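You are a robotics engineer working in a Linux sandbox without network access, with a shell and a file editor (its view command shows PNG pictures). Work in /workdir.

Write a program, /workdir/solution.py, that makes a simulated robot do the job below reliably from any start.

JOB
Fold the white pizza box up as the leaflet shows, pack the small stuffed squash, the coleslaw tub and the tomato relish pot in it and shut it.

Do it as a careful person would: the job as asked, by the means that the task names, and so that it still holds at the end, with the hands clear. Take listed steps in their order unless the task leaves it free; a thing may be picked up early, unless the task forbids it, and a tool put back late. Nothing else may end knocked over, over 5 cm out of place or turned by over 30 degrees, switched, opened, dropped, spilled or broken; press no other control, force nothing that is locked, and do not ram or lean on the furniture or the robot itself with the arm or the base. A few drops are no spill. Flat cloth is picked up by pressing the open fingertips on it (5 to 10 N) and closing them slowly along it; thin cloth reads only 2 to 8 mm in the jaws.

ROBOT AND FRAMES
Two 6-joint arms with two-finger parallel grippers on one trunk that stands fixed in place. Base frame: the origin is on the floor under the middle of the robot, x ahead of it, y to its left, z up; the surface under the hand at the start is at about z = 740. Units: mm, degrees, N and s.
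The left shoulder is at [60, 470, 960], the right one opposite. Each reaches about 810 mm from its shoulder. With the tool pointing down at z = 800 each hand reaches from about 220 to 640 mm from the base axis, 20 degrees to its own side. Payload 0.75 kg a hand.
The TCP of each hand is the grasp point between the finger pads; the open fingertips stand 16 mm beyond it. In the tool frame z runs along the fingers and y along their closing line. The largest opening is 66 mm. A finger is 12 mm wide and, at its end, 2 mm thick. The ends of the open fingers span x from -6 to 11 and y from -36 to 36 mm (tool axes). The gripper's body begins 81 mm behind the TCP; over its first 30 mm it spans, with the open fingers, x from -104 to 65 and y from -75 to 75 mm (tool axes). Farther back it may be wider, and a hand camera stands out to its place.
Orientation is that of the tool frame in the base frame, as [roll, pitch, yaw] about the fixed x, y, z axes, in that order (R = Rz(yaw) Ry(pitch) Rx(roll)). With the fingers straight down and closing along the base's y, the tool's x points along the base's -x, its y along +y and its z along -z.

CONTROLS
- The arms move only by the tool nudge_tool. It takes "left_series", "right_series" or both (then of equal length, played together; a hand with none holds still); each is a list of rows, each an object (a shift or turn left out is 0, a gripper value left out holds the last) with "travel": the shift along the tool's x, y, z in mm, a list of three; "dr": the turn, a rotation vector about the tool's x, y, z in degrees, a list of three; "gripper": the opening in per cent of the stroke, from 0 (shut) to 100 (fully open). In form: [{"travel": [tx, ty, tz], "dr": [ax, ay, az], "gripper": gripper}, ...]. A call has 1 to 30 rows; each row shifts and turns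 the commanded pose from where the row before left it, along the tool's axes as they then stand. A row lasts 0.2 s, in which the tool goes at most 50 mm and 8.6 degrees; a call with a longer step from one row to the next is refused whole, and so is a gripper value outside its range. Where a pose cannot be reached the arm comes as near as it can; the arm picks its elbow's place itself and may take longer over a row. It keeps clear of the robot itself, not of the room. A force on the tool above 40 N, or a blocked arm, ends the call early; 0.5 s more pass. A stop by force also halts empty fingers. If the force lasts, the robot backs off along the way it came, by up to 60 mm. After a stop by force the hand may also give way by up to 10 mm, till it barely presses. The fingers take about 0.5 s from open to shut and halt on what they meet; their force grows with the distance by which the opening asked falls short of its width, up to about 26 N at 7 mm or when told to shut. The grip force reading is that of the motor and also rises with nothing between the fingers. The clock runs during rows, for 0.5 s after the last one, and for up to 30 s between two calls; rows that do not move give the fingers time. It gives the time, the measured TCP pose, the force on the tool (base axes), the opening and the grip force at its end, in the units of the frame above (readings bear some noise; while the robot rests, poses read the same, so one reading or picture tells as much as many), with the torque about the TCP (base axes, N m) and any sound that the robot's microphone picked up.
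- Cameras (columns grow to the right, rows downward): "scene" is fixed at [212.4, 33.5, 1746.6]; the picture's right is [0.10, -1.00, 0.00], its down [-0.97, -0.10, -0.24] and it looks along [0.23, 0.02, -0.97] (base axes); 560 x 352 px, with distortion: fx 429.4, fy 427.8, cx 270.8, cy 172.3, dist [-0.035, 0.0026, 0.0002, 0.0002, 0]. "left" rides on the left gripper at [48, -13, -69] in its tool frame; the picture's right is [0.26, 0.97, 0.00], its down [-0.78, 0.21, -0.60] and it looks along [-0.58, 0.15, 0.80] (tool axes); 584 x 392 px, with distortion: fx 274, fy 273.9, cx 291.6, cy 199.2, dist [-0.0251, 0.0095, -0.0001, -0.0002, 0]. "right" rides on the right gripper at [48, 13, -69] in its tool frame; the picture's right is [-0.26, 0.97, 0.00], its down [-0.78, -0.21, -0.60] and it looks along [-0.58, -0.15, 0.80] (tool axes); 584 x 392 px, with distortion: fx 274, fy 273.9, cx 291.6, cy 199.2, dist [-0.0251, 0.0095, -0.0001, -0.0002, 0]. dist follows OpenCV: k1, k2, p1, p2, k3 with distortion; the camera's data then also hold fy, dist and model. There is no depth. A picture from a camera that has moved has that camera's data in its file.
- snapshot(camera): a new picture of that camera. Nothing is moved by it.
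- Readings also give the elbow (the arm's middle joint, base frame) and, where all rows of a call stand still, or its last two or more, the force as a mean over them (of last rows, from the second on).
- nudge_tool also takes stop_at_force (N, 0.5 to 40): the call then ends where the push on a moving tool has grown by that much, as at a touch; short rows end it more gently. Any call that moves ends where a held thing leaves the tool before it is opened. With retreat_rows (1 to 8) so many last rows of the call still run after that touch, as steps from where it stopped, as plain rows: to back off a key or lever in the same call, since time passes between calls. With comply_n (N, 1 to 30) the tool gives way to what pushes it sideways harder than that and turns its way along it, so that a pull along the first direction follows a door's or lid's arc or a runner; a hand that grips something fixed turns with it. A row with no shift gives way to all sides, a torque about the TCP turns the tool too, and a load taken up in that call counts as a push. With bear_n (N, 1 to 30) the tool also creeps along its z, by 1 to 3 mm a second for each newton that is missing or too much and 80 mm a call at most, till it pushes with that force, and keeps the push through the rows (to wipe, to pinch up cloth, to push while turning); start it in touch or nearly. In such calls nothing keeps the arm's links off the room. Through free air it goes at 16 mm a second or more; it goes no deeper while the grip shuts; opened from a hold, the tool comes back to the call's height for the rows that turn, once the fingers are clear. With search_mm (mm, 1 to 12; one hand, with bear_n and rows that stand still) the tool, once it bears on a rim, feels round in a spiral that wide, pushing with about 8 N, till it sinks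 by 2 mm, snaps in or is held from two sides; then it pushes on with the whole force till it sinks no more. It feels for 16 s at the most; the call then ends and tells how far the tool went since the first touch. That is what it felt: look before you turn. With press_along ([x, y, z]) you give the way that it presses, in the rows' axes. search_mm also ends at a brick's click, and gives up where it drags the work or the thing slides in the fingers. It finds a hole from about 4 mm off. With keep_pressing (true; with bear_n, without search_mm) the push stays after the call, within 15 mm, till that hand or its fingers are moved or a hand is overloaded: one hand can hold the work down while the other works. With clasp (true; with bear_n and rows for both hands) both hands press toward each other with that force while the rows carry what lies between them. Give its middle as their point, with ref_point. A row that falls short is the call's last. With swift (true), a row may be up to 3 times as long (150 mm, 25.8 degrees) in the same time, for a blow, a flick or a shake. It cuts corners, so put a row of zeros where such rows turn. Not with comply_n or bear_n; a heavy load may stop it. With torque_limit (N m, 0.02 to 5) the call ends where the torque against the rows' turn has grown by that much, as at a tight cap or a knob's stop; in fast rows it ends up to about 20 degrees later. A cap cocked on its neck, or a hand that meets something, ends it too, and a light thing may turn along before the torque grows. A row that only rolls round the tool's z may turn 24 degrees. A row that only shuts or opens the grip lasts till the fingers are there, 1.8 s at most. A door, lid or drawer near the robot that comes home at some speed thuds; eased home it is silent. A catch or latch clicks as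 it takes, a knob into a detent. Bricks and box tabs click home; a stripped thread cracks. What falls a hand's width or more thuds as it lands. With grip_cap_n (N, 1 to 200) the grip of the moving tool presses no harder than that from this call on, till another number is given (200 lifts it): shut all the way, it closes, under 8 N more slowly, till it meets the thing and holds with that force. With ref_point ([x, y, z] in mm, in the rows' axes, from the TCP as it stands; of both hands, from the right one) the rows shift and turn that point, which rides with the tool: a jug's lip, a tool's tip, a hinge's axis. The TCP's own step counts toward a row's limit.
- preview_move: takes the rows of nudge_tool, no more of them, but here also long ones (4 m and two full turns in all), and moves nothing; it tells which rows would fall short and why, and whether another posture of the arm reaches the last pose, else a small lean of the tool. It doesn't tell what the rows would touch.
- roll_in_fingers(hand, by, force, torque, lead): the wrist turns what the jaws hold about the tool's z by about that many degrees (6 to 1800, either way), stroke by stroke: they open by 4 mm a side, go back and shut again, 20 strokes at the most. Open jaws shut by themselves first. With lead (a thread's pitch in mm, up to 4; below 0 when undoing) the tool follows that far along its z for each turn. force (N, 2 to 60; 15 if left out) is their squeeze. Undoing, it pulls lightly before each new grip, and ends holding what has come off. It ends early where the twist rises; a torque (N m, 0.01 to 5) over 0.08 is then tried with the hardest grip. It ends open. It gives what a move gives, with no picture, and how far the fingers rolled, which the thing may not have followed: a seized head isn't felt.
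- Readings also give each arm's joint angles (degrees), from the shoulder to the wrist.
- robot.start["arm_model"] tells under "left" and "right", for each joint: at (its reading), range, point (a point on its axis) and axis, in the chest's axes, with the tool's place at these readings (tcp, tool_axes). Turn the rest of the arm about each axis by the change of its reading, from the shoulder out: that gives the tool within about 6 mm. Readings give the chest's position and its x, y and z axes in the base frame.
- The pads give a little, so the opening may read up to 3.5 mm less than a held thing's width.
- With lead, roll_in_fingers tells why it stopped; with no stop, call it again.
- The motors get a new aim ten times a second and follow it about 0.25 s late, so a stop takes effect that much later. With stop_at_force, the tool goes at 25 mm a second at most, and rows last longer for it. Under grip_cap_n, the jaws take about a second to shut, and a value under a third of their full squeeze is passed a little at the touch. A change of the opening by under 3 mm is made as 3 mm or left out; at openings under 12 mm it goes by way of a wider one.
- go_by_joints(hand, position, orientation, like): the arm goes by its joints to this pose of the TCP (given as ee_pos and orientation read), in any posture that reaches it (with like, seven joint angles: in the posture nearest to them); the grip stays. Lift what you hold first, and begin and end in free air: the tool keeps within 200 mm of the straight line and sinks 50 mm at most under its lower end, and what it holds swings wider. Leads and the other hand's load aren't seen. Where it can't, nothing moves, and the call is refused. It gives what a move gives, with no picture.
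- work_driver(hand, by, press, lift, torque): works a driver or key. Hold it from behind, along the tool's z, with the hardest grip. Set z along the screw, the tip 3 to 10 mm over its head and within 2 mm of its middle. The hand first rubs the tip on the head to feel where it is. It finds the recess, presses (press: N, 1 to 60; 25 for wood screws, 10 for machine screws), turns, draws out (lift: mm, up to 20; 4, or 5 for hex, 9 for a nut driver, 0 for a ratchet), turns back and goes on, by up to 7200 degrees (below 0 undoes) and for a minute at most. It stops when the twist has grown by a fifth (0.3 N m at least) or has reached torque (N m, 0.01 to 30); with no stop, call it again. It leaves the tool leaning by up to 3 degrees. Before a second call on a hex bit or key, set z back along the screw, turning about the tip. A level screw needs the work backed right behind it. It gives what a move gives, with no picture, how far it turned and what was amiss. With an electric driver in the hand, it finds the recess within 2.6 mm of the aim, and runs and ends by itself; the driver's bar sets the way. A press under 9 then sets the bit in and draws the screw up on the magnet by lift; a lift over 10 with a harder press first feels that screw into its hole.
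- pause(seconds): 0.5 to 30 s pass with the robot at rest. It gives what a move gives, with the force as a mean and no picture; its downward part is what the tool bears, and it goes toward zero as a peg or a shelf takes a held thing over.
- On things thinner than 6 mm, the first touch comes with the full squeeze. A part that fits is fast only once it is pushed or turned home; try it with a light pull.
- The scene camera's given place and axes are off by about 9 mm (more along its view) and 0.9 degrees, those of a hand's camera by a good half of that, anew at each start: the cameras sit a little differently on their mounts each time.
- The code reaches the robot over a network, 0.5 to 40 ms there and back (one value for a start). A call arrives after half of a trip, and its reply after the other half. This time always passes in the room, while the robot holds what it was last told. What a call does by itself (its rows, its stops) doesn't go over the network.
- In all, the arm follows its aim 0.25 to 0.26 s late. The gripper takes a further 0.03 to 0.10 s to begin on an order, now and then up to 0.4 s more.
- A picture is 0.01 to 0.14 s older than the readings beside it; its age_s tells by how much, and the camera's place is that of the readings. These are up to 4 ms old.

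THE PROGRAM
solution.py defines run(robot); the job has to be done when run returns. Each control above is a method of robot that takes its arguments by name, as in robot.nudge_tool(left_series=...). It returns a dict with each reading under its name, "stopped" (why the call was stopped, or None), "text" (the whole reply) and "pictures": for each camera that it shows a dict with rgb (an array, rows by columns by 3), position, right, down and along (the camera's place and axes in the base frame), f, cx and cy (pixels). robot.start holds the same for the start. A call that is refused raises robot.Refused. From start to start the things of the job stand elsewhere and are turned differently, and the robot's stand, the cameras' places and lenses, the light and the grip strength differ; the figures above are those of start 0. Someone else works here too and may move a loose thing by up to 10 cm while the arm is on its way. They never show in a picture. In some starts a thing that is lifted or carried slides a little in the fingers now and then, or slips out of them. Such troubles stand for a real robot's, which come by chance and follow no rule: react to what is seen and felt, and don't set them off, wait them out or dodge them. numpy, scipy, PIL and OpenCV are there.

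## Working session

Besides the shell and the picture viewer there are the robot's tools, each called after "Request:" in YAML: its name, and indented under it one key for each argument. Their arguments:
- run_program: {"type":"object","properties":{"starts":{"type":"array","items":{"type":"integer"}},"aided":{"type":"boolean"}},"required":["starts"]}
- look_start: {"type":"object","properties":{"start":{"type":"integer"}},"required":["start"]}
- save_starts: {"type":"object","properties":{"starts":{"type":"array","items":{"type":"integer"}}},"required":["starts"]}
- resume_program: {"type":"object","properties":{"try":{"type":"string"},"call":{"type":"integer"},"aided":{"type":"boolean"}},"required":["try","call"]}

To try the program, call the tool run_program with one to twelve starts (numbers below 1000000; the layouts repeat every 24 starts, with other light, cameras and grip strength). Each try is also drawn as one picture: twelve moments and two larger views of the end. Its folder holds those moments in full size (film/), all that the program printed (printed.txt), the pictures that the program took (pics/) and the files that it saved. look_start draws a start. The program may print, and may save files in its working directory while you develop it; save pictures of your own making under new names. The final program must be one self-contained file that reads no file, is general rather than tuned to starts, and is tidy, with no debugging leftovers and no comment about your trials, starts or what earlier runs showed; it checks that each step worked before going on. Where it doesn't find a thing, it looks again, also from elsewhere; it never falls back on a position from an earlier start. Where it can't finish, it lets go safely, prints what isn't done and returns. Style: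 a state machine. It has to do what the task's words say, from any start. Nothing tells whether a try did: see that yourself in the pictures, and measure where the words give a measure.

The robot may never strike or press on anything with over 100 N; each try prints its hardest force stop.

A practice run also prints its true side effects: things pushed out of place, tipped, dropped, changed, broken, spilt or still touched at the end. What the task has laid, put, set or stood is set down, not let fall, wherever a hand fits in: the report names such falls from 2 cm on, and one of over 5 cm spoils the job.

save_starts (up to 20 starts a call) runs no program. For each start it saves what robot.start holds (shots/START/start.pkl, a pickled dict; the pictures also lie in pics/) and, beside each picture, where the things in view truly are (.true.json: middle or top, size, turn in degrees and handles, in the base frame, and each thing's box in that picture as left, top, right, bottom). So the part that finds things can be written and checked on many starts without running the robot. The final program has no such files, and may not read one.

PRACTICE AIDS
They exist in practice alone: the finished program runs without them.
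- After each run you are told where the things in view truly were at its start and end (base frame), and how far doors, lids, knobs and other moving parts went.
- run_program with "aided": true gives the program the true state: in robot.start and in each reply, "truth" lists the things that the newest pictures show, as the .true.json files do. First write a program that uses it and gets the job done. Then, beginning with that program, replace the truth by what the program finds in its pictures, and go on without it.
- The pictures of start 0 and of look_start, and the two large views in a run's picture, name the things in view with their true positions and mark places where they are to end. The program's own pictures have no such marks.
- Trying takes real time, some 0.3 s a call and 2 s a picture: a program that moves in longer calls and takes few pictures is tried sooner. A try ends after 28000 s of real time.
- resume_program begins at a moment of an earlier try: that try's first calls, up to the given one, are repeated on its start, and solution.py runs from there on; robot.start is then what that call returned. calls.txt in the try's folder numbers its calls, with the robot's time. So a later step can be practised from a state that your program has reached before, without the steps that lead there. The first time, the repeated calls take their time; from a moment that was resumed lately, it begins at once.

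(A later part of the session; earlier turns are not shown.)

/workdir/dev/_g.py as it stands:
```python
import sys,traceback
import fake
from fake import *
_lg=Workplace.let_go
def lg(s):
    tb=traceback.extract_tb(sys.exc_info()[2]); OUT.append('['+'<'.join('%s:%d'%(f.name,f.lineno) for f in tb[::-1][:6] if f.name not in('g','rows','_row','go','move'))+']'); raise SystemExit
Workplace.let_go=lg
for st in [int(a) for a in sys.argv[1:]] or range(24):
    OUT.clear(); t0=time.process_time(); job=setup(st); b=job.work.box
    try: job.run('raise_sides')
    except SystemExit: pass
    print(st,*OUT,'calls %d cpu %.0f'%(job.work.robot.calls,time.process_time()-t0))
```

```bash
cd /workdir; for k in 31 26 9 27 8 10 15 17 16 37; do echo "--- $k"; awk '/== tuck_lid/{c=1} c' runs/093_start$k/out.txt | grep "LOOK\|END\|PRINT\|STEP\|STOP" | cut -c1-210 | sed 's/blur [0-9.]* //; s/rise.*\] //' | tail -9; done
```

```text
--- 31
  LOOK 140 right 27 0.83 moved [2.2 12.1] 0.4 err [4.8 4.5] 0.3 wt 84(89)~2.0 l 83(82)~1.2 0.3s
  LOOK 140 right 31 0.69 moved [2.2 12.4] 0.2 err [4.7 4.8] 0.1 wt 83(89)~1.9 bw 55(89)~10.0 l 42(82)~10.0 nw 38(88)~2.0 fwg 42(88)~2.0 0.3s
  LOOK 141 right 79 0.80 moved [3.9 10.3] 0.3 err [6.5 2.7] 0.2 wt 84(89)~2.0 l 84(82)~0.8 0.4s
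  LOOK 141 right FAILED box 365,-149 -63
 STEP Press {} margin 82 at [370.3 -153.6] -63 cpu 0.0
  LOOK 142 right 50 0.65 moved [-1.7 1.6] 0.1 err [4.8 4.2] 0.3 wt 83(89)~2.0 0.3s
  LOOK 143 right 84 0.79 moved [0.1 -1.3] -0.0 err [4.8 2.9] 0.3 wt 83(89)~2.0 l 91(91)~1.3 0.4s
PRINT The box is folded, packed and shut.
END call 693 t 1179 cpu 86 ns=90 fs=89 nfe=90 ffe=90 nbe=99 fbe=98 fw=89 wt=89 iw=90 bw=90 l=91 nw=88 fwg=88 fl=103
--- 26
  LOOK 135 right FAILED box 404,-120 -52
  LOOK 136 right 109 0.86 moved [-0.2 10.3] -0.6 err [-4.0 2.2] -0.9 l 82(80)~0.7 0.4s
  LOOK 136 right FAILED box 404,-120 -52
 STEP Press {} margin 53 at [403.3 -115.5] -53 cpu 0.0
  LOOK 137 right FAILED box 404,-120 -52
  LOOK 138 right 118 0.88 moved [0.1 -0.2] -0.0 err [-3.9 2.0] -0.9 0.1s
  LOOK 139 right 64 0.76 moved [-0.6 -13.8] 0.3 err [-5.3 -11.3] 0.3 l 91(92)~1.4 0.4s
PRINT The box is folded, packed and shut.
END call 695 t 1172 cpu 69 ns=90 fs=91 nfe=90 ffe=90 nbe=100 fbe=100 fw=90 wt=82 iw=97 bw=89 l=92 nw=88 fwg=88 fl=103
--- 9
  LOOK 130 right 83 0.70 moved [1.2 -2.2] -0.3 err [-1.8 -2.2] -0.5 wt 82(87)~1.6 nw 38(42)~6.0 fwg 42(40)~2.9 1.3s
  LOOK 131 left 82 0.75 moved [-2.0 1.0] 0.2 err [-3.7 -1.3] -0.3 wt 82(87)~1.7 nw 41(42)~0.6 0.4s
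  LOOK 132 right 42 0.85 moved [1.5 1.5] 0.6 err [-1.1 -0.3] 0.0 nbe 100(96)~2.0 wt 82(87)~2.0 l 81(82)~1.2 0.3s
  LOOK 132 right 33 0.67 moved [1.0 0.4] 0.5 err [-1.6 -1.4] -0.0 nbe 100(96)~2.0 wt 82(87)~2.0 bw 55(89)~10.0 l 42(82)~10.0 nw 41(88)~2.0 fwg 42(88)~2.9 0.4s
 STEP Press {} margin 96 at [364.2 -167.1] -65 cpu 0.0
  LOOK 133 right 48 0.87 moved [0.3 0.4] -0.2 err [-0.8 0.1] -0.1 nbe 100(96)~2.0 wt 82(87)~2.0 0.1s
  LOOK 134 right 74 0.79 moved [-0.2 -12.7] 0.0 err [-0.7 -11.7] -0.1 nbe 100(96)~2.0 wt 81(87)~2.0 l 91(92)~1.4 0.3s
PRINT The box is folded, packed and shut.
END call 644 t 1086 cpu 72 ns=90 fs=90 nfe=90 ffe=90 nbe=96 fbe=96 fw=89 wt=87 iw=92 bw=89 l=92 nw=88 fwg=88 fl=103
--- 27
  LOOK 146 right 21 0.83 moved [0.9 13.3] -0.3 err [0.4 3.6] -0.2 l 81(80)~1.4 0.3s
  LOOK 146 right FAILED box 412,-121 -54
  LOOK 147 right 112 0.91 moved [1.1 11.2] -0.3 err [0.7 1.4] -0.2 l 83(80)~0.6 0.4s
  LOOK 147 right FAILED box 412,-121 -54
 STEP Press {} margin 66 at [413.6 -120.7] -54 cpu 0.0
  LOOK 148 right 60 0.92 moved [-0.5 1.0] 0.1 err [0.2 2.4] -0.1 0.1s
  LOOK 149 right 86 0.85 moved [0.2 -2.7] -0.0 err [0.3 -0.3] -0.1 l 91(92)~0.8 0.3s
PRINT The box is folded, packed and shut.
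END call 748 t 1212 cpu 72 ns=91 fs=91 nfe=90 ffe=90 nbe=100 fbe=101 fw=89 wt=88 iw=92 bw=91 l=92 nw=88 fwg=88 fl=103
--- 8
  LOOK 128 right 105 0.81 moved [0.4 -2.4] -0.2 err [-1.9 -1.8] -0.3 wt 83(91)~1.7 iw 95(88)~1.6 0.1s
  LOOK 129 left 75 0.74 moved [0.7 2.0] 0.4 err [-1.2 0.1] 0.1 wt 83(91)~1.7 iw 95(88)~1.5 0.5s
  LOOK 130 right 31 0.83 moved [-0.3 5.1] -1.1 err [-2.3 1.0] -0.5 wt 83(91)~2.0 iw 95(88)~2.0 l 82(81)~1.1 0.3s
  LOOK 130 right 31 0.65 moved [-0.6 3.8] -1.1 err [-2.5 -0.3] -0.4 wt 82(91)~2.0 iw 95(88)~2.0 bw 55(91)~10.0 l 42(81)~10.0 nw 38(88)~2.0 fwg 41(89)~2.0 0.3s
 STEP Press {} margin 88 at [368.9 -174.5] -63 cpu 0.0
  LOOK 131 right 49 0.84 moved [1.6 0.6] 0.0 err [-0.7 1.7] -0.4 wt 83(91)~2.0 iw 95(88)~2.0 0.3s
  LOOK 132 right 77 0.80 moved [-0.4 -1.9] -0.1 err [-1.1 -0.2] -0.5 wt 82(91)~2.0 iw 95(88)~2.0 l 92(92)~1.2 0.4s
PRINT The box is folded, packed and shut.
END call 626 t 1057 cpu 70 ns=91 fs=91 nfe=90 ffe=90 nbe=98 fbe=98 fw=89 wt=91 iw=88 bw=90 l=92 nw=88 fwg=88 fl=103
--- 10
  LOOK 132 right 16 0.70 moved [4.7 13.5] 1.7 err [-6.6 2.1] -1.1 wt 82(90)~2.0 iw 95(89)~2.0 l 93(80)~1.1 0.2s
  LOOK 132 right FAILED box 364,-133 -62
  LOOK 133 right 92 0.87 moved [6.8 12.6] 2.1 err [-4.5 1.1] -0.7 wt 82(90)~2.0 iw 95(89)~2.0 l 82(80)~1.1 0.4s
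  LOOK 133 right FAILED box 364,-133 -62
 STEP Press {} margin 83 at [362.9 -128.5] -63 cpu 0.0
  LOOK 134 right 50 0.75 moved [-1.4 1.0] 0.1 err [-5.9 2.1] -0.5 wt 81(90)~2.0 iw 95(89)~2.0 0.3s
  LOOK 135 right 60 0.78 moved [-0.0 -0.6] -0.0 err [-6.8 2.0] -0.6 wt 81(90)~2.0 iw 95(89)~2.0 l 91(90)~1.4 0.3s
PRINT The box is folded, packed and shut.
END call 663 t 1128 cpu 65 ns=91 fs=89 nfe=90 ffe=90 nbe=101 fbe=99 fw=89 wt=90 iw=89 bw=90 l=90 nw=88 fwg=88 fl=103
--- 15
  LOOK 134 right 74 0.72 moved [-1.0 -1.3] -0.3 err [0.4 -1.6] -0.5 fwg 39(38)~3.4 0.6s
  LOOK 135 left 59 0.69 moved [1.6 -1.2] 0.4 err [2.0 -2.8] -0.1 fwg 39(38)~3.4 0.5s
  LOOK 136 right 27 0.81 moved [2.0 3.8] 1.5 err [1.6 0.3] 0.1 l 82(81)~1.4 fl 107(103)~2.0 0.3s
  LOOK 136 right FAILED box 379,-169 -64
 STEP Press {} margin 89 at [380.0 -170.3] -64 cpu 0.0
  LOOK 137 right 51 0.82 moved [0.1 -0.5] -0.1 err [1.7 -0.2] -0.1 fl 107(103)~2.0 0.3s
  LOOK 138 right 80 0.75 moved [0.2 -1.2] 0.0 err [1.9 -1.4] -0.0 l 91(92)~0.7 fl 107(103)~2.0 0.3s
PRINT The box is folded, packed and shut.
END call 656 t 1081 cpu 68 ns=91 fs=91 nfe=90 ffe=90 nbe=101 fbe=101 fw=90 wt=82 iw=97 bw=89 l=92 nw=88 fwg=88 fl=103
--- 17
  LOOK 137 right 118 0.82 moved [1.4 -1.8] -0.1 err [5.6 -0.9] -0.2 wt 82(92)~1.7 iw 95(87)~1.6 nw 38(39)~6.0 fwg 37(37)~0.5 0.4s
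  LOOK 138 left 85 0.74 moved [-0.1 0.5] 0.0 err [5.4 -0.4] -0.2 wt 82(92)~1.8 iw 95(87)~1.7 nw 38(39)~1.0 1.0s
  LOOK 139 right 28 0.84 moved [0.7 7.8] -0.5 err [4.8 2.0] -0.7 wt 82(92)~2.0 iw 95(87)~2.0 l 81(80)~1.2 0.3s
  LOOK 139 right FAILED box 371,-138 -62
 STEP Press {} margin 76 at [375.1 -141.3] -63 cpu 0.0
  LOOK 140 right 52 0.86 moved [-0.2 -0.9] 0.2 err [4.6 1.1] -0.5 wt 82(92)~2.0 iw 95(87)~2.0 0.1s
  LOOK 141 right 89 0.80 moved [-0.3 -2.5] -0.1 err [4.7 -0.5] -0.6 wt 82(92)~2.0 iw 95(87)~2.0 l 89(90)~0.6 0.3s
PRINT The box is folded, packed and shut.
END call 668 t 1119 cpu 64 ns=90 fs=90 nfe=90 ffe=90 nbe=100 fbe=99 fw=89 wt=92 iw=87 bw=90 l=90 nw=88 fwg=88 fl=103
--- 16
  LOOK 228 right 83 0.71 moved [-1.5 -1.5] -0.5 err [-0.4 0.8] -0.6 iw 93(97)~1.5 l 30(24)~1.1 nw 38(49)~5.7 0.8s
  LOOK 229 left 55 0.66 moved [0.5 -2.2] 0.2 err [0.1 -1.4] -0.4 iw 93(97)~1.6 l 29(24)~1.3 nw 34(49)~1.1 0.8s
  LOOK 230 right 32 0.85 moved [1.1 -2.8] 2.0 err [-0.9 2.2] -0.6 l 76(75)~0.8 0.2s
  LOOK 230 right FAILED box 346,-84 -46
 STEP Press {} margin 61 at [347.0 -81.8] -47 cpu 0.0
  LOOK 231 right 38 0.82 moved [0.5 -2.0] 0.1 err [-0.4 0.2] -0.5 0.3s
  LOOK 232 right 78 0.79 moved [0.0 -2.1] -0.1 err [-0.4 -1.9] -0.6 l 90(92)~0.5 0.3s
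PRINT The box is folded, packed and shut.
END call 1195 t 2268 cpu 139 ns=90 fs=90 nfe=90 ffe=90 nbe=97 fbe=98 fw=90 wt=82 iw=97 bw=89 l=92 nw=88 fwg=88 fl=103
--- 37
  LOOK 167 right 117 0.83 moved [0.9 -2.2] -0.0 err [1.4 -2.5] 0.1 wt 85(91)~1.7 iw 92(88)~1.6 nw 38(40)~6.0 fwg 40(41)~0.6 0.4s
  LOOK 168 left 77 0.67 moved [2.4 0.4] 0.3 err [3.8 -2.1] 0.3 wt 85(91)~1.7 iw 93(88)~1.6 nw 40(40)~0.8 1.0s
  LOOK 169 right 28 0.90 moved [2.2 8.9] -0.8 err [1.2 0.9] 0.3 wt 85(91)~2.0 iw 93(88)~2.0 l 81(80)~1.2 0.2s
  LOOK 169 right FAILED box 383,-169 -67
 STEP Press {} margin 86 at [384.3 -169.8] -67 cpu 0.0
  LOOK 170 right 50 0.83 moved [0.2 -1.5] -0.0 err [1.4 -0.6] 0.3 wt 85(91)~2.0 iw 93(88)~2.0 0.1s
  LOOK 171 right 77 0.78 moved [-0.1 -1.4] 0.0 err [0.4 -1.6] 0.3 wt 85(91)~2.0 iw 93(88)~2.0 l 91(92)~0.9 0.3s
PRINT The box is folded, packed and shut.
END call 900 t 1639 cpu 101 ns=90 fs=91 nfe=90 ffe=90 nbe=101 fbe=101 fw=89 wt=91 iw=88 bw=90 l=92 nw=88 fwg=88 fl=103
```

```bash
cd /workdir; ls; wc -l src/*; cat build.sh; cat dev/all.sh; cat dev/fake.py | head -150
```

```text
build.sh
dev
last.sh
mk.sh
mont.py
pics
res.py
runs
seg.sh
shots
solution.py
src
src_093
st.py
start0
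sum.py
v
    93 src/a_geom.py
   356 src/b_arm.py
   187 src/c_card.py
   264 src/d_see.py
   123 src/e_room.py
   404 src/f_work.py
   377 src/g_fold.py
   185 src/h_lid.py
   269 src/i_pack.py
   125 src/j_main.py
  2383 total
#!/bin/bash
# build.sh [dev file]: core.py = library for offline tests; solution.py = library (+ dev hook)
cd /workdir; cat src/*.py > dev/core.py; cat src/*.py ${1:+dev/$1.py} > solution.py
cd /workdir; ./build.sh; cd dev; export OMP_NUM_THREADS=1 OPENBLAS_NUM_THREADS=1
python3 _g.py 0 1 2 3 4 5 6 7 8 9 10 11 > /tmp/a.txt 2>&1 & python3 _g.py 12 13 14 15 16 17 18 19 20 21 22 23 > /tmp/b.txt 2>&1; wait; cat /tmp/a.txt /tmp/b.txt | sed 's/FRONT FRONT/FRONT/'
# planner dry run with a perfect robot: fake.py [-v] starts...
from core import *
import core,pickle,sys,time,glob,json
np.set_printoptions(precision=0,suppress=True,linewidth=200)
class Robot:
    class Refused(Exception): pass
    def __init__(s,st):
        s.start=pickle.load(open(f'../shots/{st}/start.pkl','rb')); s.t=0; s.calls=0
        s.p={h:[vec(*s.start[h+'_ee_pos']),Rotation.from_euler('xyz',s.start[h+'_orientation'],degrees=True).as_matrix(),66.] for h in('left','right')}
    def reply(s):
        r=dict(text='',stopped=None); s.calls+=1
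        for h,(p,R,w) in s.p.items(): r.update({h+'_ee_pos':p,h+'_orientation':Rotation.from_matrix(R).as_euler('xyz',degrees=True),h+'_opening':w,h+'_contact_force':[0,0,0]})
        return r
    def pause(s,seconds): s.t+=seconds; return s.reply()
    def nudge_tool(s,**k):
        for h in s.p:
            for row in k.get(h+'_series',[]):
                p,R,w=s.p[h]; s.p[h]=[p+R@row['travel'],R@turn(row.get('dr',[0,0,0])),max(row['gripper']*.66,3) if 'gripper' in row else w]
        s.t+=.5+.2*max(len(v) for n,v in k.items() if n.endswith('series')); return s.reply()
core.COMPLIANCE[:]=0; core.BACKLASH[:]=1e-6
def see(s,hand,doubts=None): s.box=s.box._replace(doubts=np.full(15,1.)); s.robot.t+=1; return True
Workplace.see=see
def expect(s,panel,angle,beside=()):
    b=s.box; a=b.angles[panel]
    if panel in(1,2):
        angle=min(angle,83); b=b.moved(b.axes@X*(4 if panel==1 else -7))
    if panel==7: angle=min(angle,48); b=b.moved(b.axes@Y*-5)
    s.box=b.bent(panel,angle,1)
Workplace.expect=expect
core.Stroke.rock=lambda s,w:-2.4
_l=Lock.carry_out
def lock(s,w):
    _l(s,w)
Lock.carry_out=lock
Workplace.align=lambda s,h:None
Workplace.moved_meanwhile=lambda s:False
Workplace.check_packing=lambda s:None
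_pu=Lock.push_up
Lock.push_up=lambda s,w:(_pu(s,w),True)[1]
_fe=Lock.free_ears
Lock.free_ears=lambda s,w:(_fe(s,w),True)[1]
def decide(s,h,sh): s.box=sh[0]._replace(doubts=np.full(15,1.))
Workplace.decide=decide
def calibrate(s,h):
    n=len(list(s.viewpoints(h))); h.calibrated=True
    if n<5: OUT.append('views%d'%n)
Workplace.calibrate=calibrate
def find_food(s,foods):
    s.park(s.hands.values(),s.ceiling())
    for f in foods: s.items[f]=s.true[f]
Workplace.find_food=find_food
Workplace.spot=lambda s,h,i:s.items[i.food]
def take(s,w,h):
    w.glide(h,[s.pick.way(s.item)]); OUT.append('%s%s%d/%d'%(s.item.food.name[:2]+'F'*isinstance(s,Fetch),h.name[0].upper(),s.pick.tilt,s.pick.roll)); return 50
Pick.take=take
Pick.carry=lambda s,w,h,ways,**k:w.move(h,ways)
_seat=Lock.seat
def seat(s,w): _seat(s,w); return True
Lock.seat=seat
core.print=lambda *a:OUT.append('"%s"'%a[0][-34:]) if 'shut.' not in a[0] and not (OUT and OUT[-1][1:-1]==a[0][-34:]) else 0
V='-v' in sys.argv; OUT=[]
_c=Workplace.choose
def choose(s,t,l=()):
    st=_c(s,t,l)
    if not st: return st
    m=st.margin(s,Places.of(s.box))[0]; n=type(st).__name__[:4]+str(getattr(st,'crease',[''])[0])
    if V: print('   ',n,'%.0f'%m,s.box.centre[:2],round(s.box.yaw))
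    if m<25: OUT.append('%s!%.0f'%(n,m))
    return st
Workplace.choose=choose
for c in(Drag,Slide):
    def wrap_(f):
        def g(s,w,p): OUT.append('>'+'L'*(s.side<0)+'%.0f,%.0f,%.0f'%(*p[-1].centre[:2],p[-1].yaw)); return f(s,w,p)
        return g
    c.carry=wrap_(c.carry)
for n,f in list(vars(Job).items()):
    if callable(f) and f.__code__.co_argcount==1 and n[0]!='_' and n!='locked':
        def w_(f,n):
            def g(s):
                if getattr(s,'now',0)!=n: s.now=n; OUT.append(n.split('_')[-1][:5].upper())
                return f(s)
            return g
        setattr(Job,n,w_(f,n))
def setup(st):
    job=Job(Robot(st)); w=job.work; T=json.load(open(f'../shots/{st}/pics/000_scene.true.json'))['things']; b=T[0]; w.box=Box(vec(*b['centre'][:2],740),wrap(b['yaw']-180)); job.T=T
    f=sorted(sum((glob.glob(f'../runs/*_start{st+24*k}/room.pkl') for k in range(1)),[]))
    if f: w.room=Room.__new__(Room); vars(w.room).update(pickle.load(open(f[-1],'rb')))
    else:
        from t4 import room_for
        w.room=Room(w.box,[room_for(st)[2]])
    w.true={}
    for g in glob.glob(f'../shots/{st}/pics/*.true.json'):
        for t in json.load(open(g))['things']:
            for f in FOODS:
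                if f.name in t['name']: w.true[f]=Item(f,vec(*t['centre'][:2],750),t['yaw']+90)
    w.park(w.hands.values(),80); return job
if __name__=='__main__':
  for st in [int(a) for a in sys.argv[1:] if a!='-v'] or range(24):
    OUT.clear(); t0=time.process_time(); job=setup(st); b=job.work.box; job.run('raise_sides'); print(st,b.centre[:2],round(b.yaw),*OUT,'t=%.0f calls %d cpu %.1f'%(job.work.robot.t,job.work.robot.calls,time.process_time()-t0))
```

```bash
cd /workdir; cat src/g_fold.py
```

```text
# ---------------------------------------------------------------- folding

class Crease(NamedTuple):
    """How a panel is bent up. Card springs back by about half, so it is bent well past where it is to rest."""
    panel: int
    length: float
    places: tuple  # along the crease
    rest: float  # the least angle at which it has to stay
    goal: float  # of a stroke
    hold: float = 0
    sweep: tuple = ()  # goal, radius and hold of the stroke that folds a panel over once it stands
    beside: tuple = ()
    first: tuple = (30, 12)  # tilt and squeeze of the first stroke, in which only friction holds the edge
    squeeze: float = 9


FRONT_EARS = (NEAR_FRONT_EAR, FAR_FRONT_EAR)
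SIDE_CREASES = [Crease(side, 48.6, (0, -45, 45), 79, 132, 0, (165, 30, 8), (EARS[sx, -1], EARS[sx, 1]))
                for sx, side in SIDES.items()]
# Squeezed harder, the roll buckles at the inner wall's crease instead.
ROLL_CREASE = Crease(TOP, 53, (-10, 15), 71, 135, 2, (150, 28, 3), (INNER, *FRONT_EARS), (44, 8), 8)
# The stroke that takes the front wall upright has to begin from well up.
WALL_CREASE = Crease(FRONT, 51, (-10, 15), 25, 66, beside=(TOP, INNER, NEAR_SIDE, FAR_SIDE, *FRONT_EARS))
UPRIGHT_CREASE = WALL_CREASE._replace(rest=43, goal=86, hold=22)
LID_CREASES = [*(Crease(wing, 40.2, (0, -25, 25), 41, 88, 5) for wing in WINGS.values()),
               Crease(FLAP, 40.5, (0, -45, 45), 97, 125, 0, (178, 27, 10))]


class Stroke(Step):
    """The open fingers straddle a crease: the inner one holds the card down, the outer one takes the panel's edge up."""
    PRESS, STEEPEST, DEEPEST = 25, 47, 46
    ASIDE, LOW = 6, 20  # a panel that looks lower than this may be lying flat

    def __init__(self, crease, along, finger):
        panel = PANELS[crease.panel]
        self.crease, self.finger = crease, finger
        self.out, self.axis = panel.out, np.cross(panel.out, Z)
        self.middle = panel.crease + along * self.axis + Z * CARD / 2
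        self.inset = 14  # of the inner fingertip, from the crease
        self.keys, self.spots = {1: [self.way(-7, OPEN, aside=self.ASIDE / 2)]}, [self.middle + self.out * (crease.length + 5)]
        self.inset = 40
        self.keys[1] += [self.way(0, OPEN, up=75), self.way(24, 50), self.way(self.STEEPEST, 40)]

    @classmethod
    def options(cls, crease):
        return [cls(crease, along, finger) for along in crease.places for finger in (1, -1)]

    def way(self, tilt, width, press=0, up=0, aside=0, grip=None):
        return Way(self.middle + self.out * (aside - self.inset) + Z * up, turn(self.axis * tilt) @ frame(-Z, self.out * self.finger),
                   width, -self.finger, -Z * press - self.out * 2 * (press > 20), grip)

    def widest(self, rest):
        """The inset at which the outer finger just clears the edge of a panel at this angle."""
        return OPEN - self.crease.length * (1 if rest < self.LOW else cosd(rest) - .1 * sind(rest))

    def span(self, angle, tilt):
        """The opening with the panel at this angle and its edge on the outer finger, which tapers."""
        length, inset = self.crease.length, self.inset
        height = length * sind(angle - tilt) - inset * sind(tilt)
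        return inset * cosd(tilt) + length * cosd(angle - tilt) - .1 * height + CARD / 2 * abs(sind(angle - tilt))

    def carried(self, rest, tilt):
        """The panel's angle if its edge stays where it first met the outer finger."""
        return tilt + np.degrees(np.arcsin(np.minimum(1, self.inset * sind(tilt) / self.crease.length + sind(rest))))

    def carry_out(self, work):
        hand, crease = work.right, self.crease
        self.inset = min(self.widest(work.box.angles[crease.panel]) - 4, self.DEEPEST)
        work.approach(hand, self.way(0, OPEN, up=work.ceiling(), aside=self.ASIDE))
        level = self.land(work)
        rest = work.box.angles[crease.panel]
        if crease.sweep and rest > 52:
            reached = self.sweep(work, *crease.sweep)
            for ear in set(crease.beside) & set(EARS.values()) if crease in SIDE_CREASES else ():
                work.box = work.box.bent(ear, -9, 5)  # splayed by the floor
        else:
            reached = self.bend(work, rest, level)
        self.straighten(work, rest)
        work.expect(crease.panel, max(rest, .58 * (reached - 8)), crease.beside)
        work.withdraw(hand, [self.way(3, OPEN), self.way(3, OPEN, up=5, aside=-4),
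                             self.way(0, OPEN, up=work.ceiling() + 10, aside=-4)], [crease.panel])
        if work.box.angles[crease.panel] < min(rest + 3, crease.rest):
            raise Setback("the card did not come up")

    def land(self, work):
        """Set the inner fingertip down and check where; returns the tilt at which the stroke begins."""
        hand, aside = work.right, self.ASIDE
        for _ in range(3):
            rest = work.box.angles[self.crease.panel]
            self.inset = min(self.widest(rest) - 4, self.DEEPEST)
            if rest < self.LOW:
                work.home_in(hand, work.placed([self.way(-2, OPEN, up=16, aside=aside), self.way(-7, OPEN, up=11)]))
                level = self.rock(work)
            else:
                work.home_in(hand, work.placed([self.way(0, OPEN, up=10, aside=aside), self.way(0, OPEN, up=6)]))
                work.touch(hand, self.way(0, OPEN, 16))
                level = 0
            work.see(hand, [HELD])
            self.inset = (self.middle - work.box.local(hand.tip(-self.finger))) @ self.out
            if 4 < self.inset < self.widest(work.box.angles[self.crease.panel]) + 1 and (rest >= self.LOW or level < -.6):
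                work.bear(hand, work.placed([self.way(level, OPEN, self.PRESS)]))
                return level
            work.move(hand, work.placed([self.way(0, OPEN), self.way(0, OPEN, up=10)]))
            aside = 0
        raise Setback("the fingers do not come down across the crease")

    def rock(self, work):
        """Touch the table with the outer fingertip and the card with the inner; returns the tilt at which both touch."""
        hand = work.right
        work.bear(hand, work.placed([self.way(-7, OPEN, up=5), self.way(-7, OPEN, 20, up=5)]))
        outer = hand.tip(self.finger)[2]
        work.bear(hand, work.placed([self.way(1, OPEN, 20)]))
        inner = hand.tip(-self.finger)[2]
        hand.raised(TABLE + CARD - inner)
        return np.degrees((outer - inner) / OPEN)

    def bend(self, work, rest, level):
        """Pinch the edge and lean inward about the inner fingertip; returns about how far the panel got."""
        hand, goal = work.right, self.crease.goal
        steepest, squeeze = self.crease.first if rest < 7 else (self.STEEPEST, self.crease.squeeze)
        tilts, slack = np.arange(10, steepest + 1), np.clip(self.inset, 6, 11)
        top = tilts[min(np.searchsorted(self.carried(rest, tilts), goal), len(tilts) - 1)]
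        ways = []
        for tilt in np.linspace(level, top, 10):
            angle = min(goal, self.carried(rest, tilt), tilt + max(45, rest + (goal - top - rest) * tilt / top))
            width = self.span(angle, tilt)
            ways.append(self.way(tilt, width - 2 * bool(ways), self.PRESS, grip=max(width - slack, self.span(goal, tilt) - 3)))
        work.bear(hand, work.placed(ways[:1] * 3), grip_cap_n=squeeze)
        if not work.bear(hand, work.placed(ways[1:])):
            return (rest + angle) / 2
        if goal > 100 and angle > top + 42:
            widths = np.linspace(hand.opening, self.span(goal, top), 5)[[1, 2, 3, 4, 4]]
            work.move(hand, work.placed([self.way(top, width, self.PRESS) for width in widths]), swing=6, grip_cap_n=14)
            angle = goal
        if self.crease.hold and angle > goal - 10:
            work.wait(self.crease.hold)
        return angle

    def sweep(self, work, goal, radius, hold):
        """Fold a standing panel over with the outer fingertip on its face."""
        poses = [(15, 62), (28, 54)]
        for angle in np.linspace(110, goal, 6):
            out, up = self.inset + radius * cosd(angle) + 2.4 * sind(angle), radius * sind(angle) - 2.4 * cosd(angle) - 1.4
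            poses.append((min(self.STEEPEST, atand(up, out)), np.hypot(out, up)))
        if work.bear(work.right, work.placed([self.way(*pose, self.PRESS - 2) for pose in poses]), grip_cap_n=200):
            work.wait(hold)
            work.move(work.right, work.placed([self.way(tilt, width + 3, 18) for tilt, width in poses[-2:0:-1]]))
        return goal

    def straighten(self, work, rest):
        """Let the panel spring back and stand the hand upright again, still holding the card down."""
        hand = work.right
        along = hand.pose()[1][:, 2] @ work.box.axes
        top, width = max(atand(along @ self.out, -along[2]), 1), hand.opening
        ways = [self.way(top, width, 20, grip=width + 4)]
        for share in np.linspace(1, 0, int(top / 8) + 2)[1:]:
            ways.append(self.way(top * share, OPEN - max(0, 62 - width) * share ** (4 if rest < 7 else 1.4), 18))
        work.move(hand, work.placed(ways))


class WallStroke(Stroke):
    """The front wall is raised by its top corner. Once it is upright, the inner finger eases the roll back open a little."""
    STEEPEST, ASIDE = 45, 12

    def bend(self, work, rest, level):
        reached, hand = super().bend(work, rest, level), work.right
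        for side in SIDES.values():
            work.box = work.box.bent(side, min(work.box.angles[side], 78), 5)  # the ears ride up on the wall
        if reached > 76:
            ways = work.placed([self.way(tilt, self.span(reached + 2 * (tilt < 20), tilt), self.PRESS)
                                for tilt in (40, 33, 26, 19, 12, 6, 3)])
            if work.bear(hand, ways[:4], each=2, grip_cap_n=10) and work.bear(hand, ways[4:], each=2, grip_cap_n=14):
                work.wait(8)
            work.box = work.box.bent(TOP, 64, 5)
        return reached


class Orbit(Step):
    """One fingertip holds the floor down near a corner while the other goes round it and pushes the ear in, low down.

    Places are given from the corner: along the flat ear, inward, and with a lean that keeps the finger off the ear's top.
    """
    ANCHOR, PRESS, HOLD, REST = (-30, 25), 23, 3, 66
    PATH = [(12, -26, 6), (29, -4, 14), (30, 4, 14), (29, 12, 14), (25.5, 20, 12), (20, 26.5, 9), (12.5, 32, 6),
            (4, 35, 3), (-5.5, 36, 0), (-16, 33.5, 0)]
    BACK = [(-5.5, 36, 0), (4, 36, 0), (22, 25, 0)]

    def __init__(self, corner, finger):
        self.corner, self.finger = corner, finger
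        self.keys = {1: [self.way(self.PATH[0], up=75)] + [self.way(place) for place in self.PATH[:2] + self.PATH[3::3]]}
        self.spots = [self.keys[1][1].point]

    @classmethod
    def options(cls, corner):
        return [cls(corner, finger) for finger in (1, -1)]

    def way(self, place, press=0, up=0):
        (sx, sy), (along, inward, leaning) = self.corner, place
        anchor = vec(sx * (SIDE_X - self.ANCHOR[1]), sy * (EAR_Y + self.ANCHOR[0]), CARD)
        span = vec(-sx * (inward - self.ANCHOR[1]), sy * (along - self.ANCHOR[0]), 0)
        closing, onward = unit(span), sx * sy * np.cross(Z, unit(span))
        if np.cross(self.finger * closing, -Z) @ onward < 0:
            leaning *= 1.6
        axes = turn(np.cross(closing, Z) * 4.5) @ frame(onward * sind(leaning) - Z * cosd(leaning), self.finger * closing)
        return Way(anchor + Z * (up + 5 * sind(leaning)), axes, min(OPEN, norm(span)), -self.finger, -Z * press)

    def carry_out(self, work):
        hand, ear, first, last = work.right, EARS[self.corner], self.PATH[0], self.BACK[-1]
        work.approach(hand, self.way(first, up=work.ceiling()))
        work.home_in(hand, work.placed([self.way(first, up=8)]))
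        work.touch(hand, self.way(first, 16))
        if work.move(hand, work.placed([self.way(place, self.PRESS) for place in self.PATH]), grip_cap_n=200):
            work.wait(self.HOLD)
        work.move(hand, work.placed([self.way(place, self.PRESS - 4) for place in self.BACK]))
        work.expect(ear, self.REST, [SIDES[self.corner[0]]])
        above = self.way(last, up=work.ceiling())
        work.withdraw(hand, [self.way(last), above, above._replace(width=OPEN)], [ear])


class SecondOrbit(Orbit):
    """A back ear is folded almost onto its side, so that it stays square and the back wall can rise behind it."""
    ANCHOR, PRESS, HOLD, REST = (-22, 63), 20, 5, 99
    PATH = [(37, 32, 0), (24, 33, 0), (10, 35, 0), (-5, 35, 0), (-18, 32, 0), (-28, 27, 0), (-32, 24, 0)]
    BACK = [(-28, 27, 0), (-18, 32, 0), (-5, 35, 0), (10, 35, 0), (22, 33, 0)]


class Lock(Step):
    """Push the front wall upright, roll its inner wall over the ears and squeeze the tabs into their slots."""
    DRIFTS, REACH, ROLL = (0, 55, 105), 33, 8.2
    WIDE, CLOSE, STRIDE = 48, 36, 21  # openings

    def __init__(self, x, finger):
        self.x, self.finger = x, finger
        self.keys = {1: [self.way(122, 110, -20, OPEN), self.way(30, 50, -20, OPEN), self.way(20, 45, 34, 50),
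                         self.way(25, 10, 12, 30)]}

    @classmethod
    def options(cls):
        return [cls(-10, 1), cls(10, -1)]

    def way(self, y, z, tilt, width, press=0, pull=0, outer=False, grip=None):
        """A waypoint of the inner fingertip, or of the outer one."""
        return Way(vec(self.x, y, z), about(0, tilt) @ frame(-Z, Y * self.finger), width,
                   self.finger if outer else -self.finger, -Z * press - Y * pull, grip)

    def go(self, work, *ways, **options):
        return work.move(work.right, work.placed(ways), step=6, swing=6, **options)

    def where(self, work, outer=False):
        return work.box.local(work.right.tip(self.finger if outer else -self.finger))[1:]

    def carry_out(self, work):
        hand = work.right
        if front_stands(work.box):
            work.approach(hand, self.way(WALL_Y + 8, 110, 0, OPEN, outer=True))
            work.glide(hand, work.placed([self.way(WALL_Y + 8, 20, 0, OPEN, outer=True)]))
        else:
            work.approach(hand, self.way(*self.first_touch(work.box) + (13, 45), -20, OPEN))
            if not (self.push_up(work) and (self.roll_over(work) or self.free_ears(work) and self.roll_over(work))):
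                self.give_up(work)
                return
        clicked = self.seat(work) or self.seat(work)
        work.box = work.box.moved(work.box.axes @ Y * (self.where(work, outer=True)[0] - WALL_Y - 5))
        rising = self.way(WALL_Y + 6, 110, 0, hand.opening, outer=True)
        if clicked:
            work.box = self.standing(work.box, 96.5, 1.5)
            work.withdraw(hand, [rising, rising._replace(width=OPEN)], [FRONT])
        else:
            work.move(hand, work.placed([rising, rising._replace(width=OPEN)]), free=True)
            work.decide(hand, [self.standing(work.box, 100, 4), self.standing(work.box, 68, 8),
                               self.loose(work.box.moved(work.box.axes @ Y * -20), 25)])

    def give_up(self, work):
        """Let the walls spring back."""
        y, z = self.where(work)
        work.box = self.loose(work.box.moved(work.box.axes @ Y * (y - 52)), 4)
        work.withdraw(work.right, [self.way(52, z + 4, -15, OPEN), self.way(80, 85, -15, OPEN), self.way(95, 115, -10, OPEN)], [FRONT])

    @staticmethod
    def standing(box, inner, doubt):
        for panel in (FRONT, *SIDES.values(), *FRONT_EARS):
            box = box.bent(panel, 89.3, 1.5)
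        return box.bent(TOP, 131 - inner / 2, doubt).bent(INNER, inner, doubt)

    @staticmethod
    def loose(box, inner):
        for panel, angle in (*((side, 86) for side in SIDES.values()), *((ear, 80) for ear in FRONT_EARS)):
            box = box.bent(panel, angle, 6)
        return box.bent(FRONT, 44, 12).bent(TOP, 72, 8).bent(INNER, inner, 3 + inner / 3)

    def first_touch(self, box):
        """A point of the inner wall that leaves the fingertip room to slide toward its edge."""
        wall, inner = box.angles[FRONT], box.angles[[FRONT, TOP, INNER]].sum()
        return vec(WALL_Y + WALL * cosd(wall) + self.REACH * cosd(inner) + 2.4 * sind(inner),
                   CARD / 2 + WALL * sind(wall) + self.REACH * sind(inner) - 2.4 * cosd(inner))

    def push_up(self, work):
        """The inner fingertip draws the box along by the inner wall while it takes that down onto the ears.

        This raises the front wall, and the outer finger closes up behind it. Tells whether it came up far enough.
        """
        (y, z), wide, close = self.first_touch(work.box), self.WIDE, self.CLOSE
        work.home_in(work.right, work.placed([self.way(y + 11, z + 1, -20, wide)]), within=2.5)
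        self.go(work, self.way(y - 2, z - 1, -20, wide), self.way(y - 29, z - 4, -20, wide, 1, 1), self.way(y - 48, 62, -20, wide, 2, 1),
                self.way(y - 67, 58, -17, wide, 3, 2), grip_cap_n=200)
        self.go(work, self.way(y - 76, 55, -15, close + 5, 4, 3), self.way(y - 84, 52.5, -12, close, 6, 3))
        self.go(work, self.way(y - 87, 52, -12, close, 12, 4))
        if self.where(work)[1] > 51:
            self.go(work, self.way(y - 94, 55, -12, close, 6, 4), self.way(y - 104, 51, -12, close, 14, 5))
        return 34 < self.where(work)[1] < 53

    def roll_over(self, work):
        """The inner fingertip takes the inner wall down to the front wall; tells whether nothing was in the way."""
        hand = work.right
        y, z = self.where(work)
        hinge = y + hand.opening - self.ROLL
        hand.settle(-Z * np.clip(hand.force[2], 4, 18) - Y * 2)
        for slope, radius, tilt, press, slack in ((20, 29, -10, 12, 0), (30, 30, -5, 12, 0), (41, 32, 0, 12, 0),
                                                  (54, 34, 2, 12, 0), (67, 35, 3, 10, 0), (80, 33, 4, 7, -2)):
            inward, down = radius * cosd(slope) + 1.4 * sind(slope), radius * sind(slope) - 1.4 * cosd(slope)
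            z = min(z, WALL + CARD / 2 - down)
            self.go(work, self.way(hinge - inward, z, tilt, self.ROLL + inward + slack, press, 2 * (slope < 35)), grip_cap_n=200)
            if work.overloaded or self.where(work)[1] > max(z + 3.5, 43):
                return False
        return True

    def free_ears(self, work):
        """Ears that the inner wall has dragged inward block it. The outer fingertip feels for the wall's top and holds it,
        while the inner one lets them spring back. Tells whether the wall stayed up.
        """
        hand = work.right
        y, z = self.where(work)
        self.go(work, *(self.way(y, z, -12, width, 14, 2) for width in (hand.opening, 30, 26, 22, 22, 22)), grip_cap_n=4)
        (y, z), span = self.where(work), hand.opening
        if span < 24:
            return False
        hand.settle(hand.aim.push)
        over, onto = np.degrees((vec(58, 50.5) - z) / span)
        self.go(work, self.way(y, z, -12, span + 4, 14, 2, grip=span + 4), self.way(y, z, over, span + 4, 14, 2))
        self.go(work, *[self.way(y, z, over, span - 5, 14, 2)] * 2, self.way(y, z, onto, span - 5, 16, 2), grip_cap_n=200)
        y, z = self.where(work, outer=True)
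        for ways in ([self.way(y, z, onto - 3, span - 5, 23, 6, True), self.way(y - 3, z, -12, span - 5, 23, 9, True)],
                     [self.way(y - 7, z, -17, self.STRIDE, 23, 9, True)] * 2):
            self.go(work, *ways)
            if self.where(work, outer=True)[1] < min(z - 3.5, 46.5):
                return False
        self.go(work, self.way(y - 7, z, 0, self.STRIDE, 21, 7, True), self.way(y - 7, z, 8, self.STRIDE, 17, 5, True))
        self.step_off(work)
        return True

    def step_off(self, work):
        """The inner fingertip takes the load over, near its crease, and the outer finger goes back behind the wall."""
        y, z = self.where(work)
        work.right.settle(-Z * 17)
        self.go(work, self.way(y, z - 1, 20, self.STRIDE, 13, 1), self.way(y - 1, z - 1, 34, self.STRIDE, 9, 1))
        z += np.clip(z - 2 - self.where(work)[1], 0, 6) - 1
        self.go(work, self.way(y - 1, z, 34, self.STRIDE, 9, 1), *[self.way(y - 1, z, 34, self.WIDE, 9, 1)] * 2)
        self.go(work, self.way(y + 6, z, -12, self.WIDE, 9, 1))
        self.go(work, self.way(y + 5, z, -12, self.CLOSE, 9, 1))

    def seat(self, work):
        """The tabs jam on the floor short of their slots; rocking the squeezed wall walks them on.

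        They sink in when it is let go; tells whether they were heard to.
        """
        hand, work.heard = work.right, ""
        y = self.where(work, outer=True)[0]
        for tilts in ((5, 5, 5, 5), *[(13, 13, -5, -5, 5)] * 9):
            self.go(work, *(self.way(y, 20, tilt, 12, outer=True, grip=0) for tilt in tilts), grip_cap_n=200)
            if hand.opening < 9.4 or "click" in work.heard:
                break
        self.go(work, *[self.way(y, 13, 3, 12, outer=True, grip=0)] * 2)
        y, z = self.where(work, outer=True)
        self.go(work, *[self.way(y + 4, z, 3, 30 if hand.opening < 11.5 else 50, outer=True)] * 3)
        return "click" in work.heard
```

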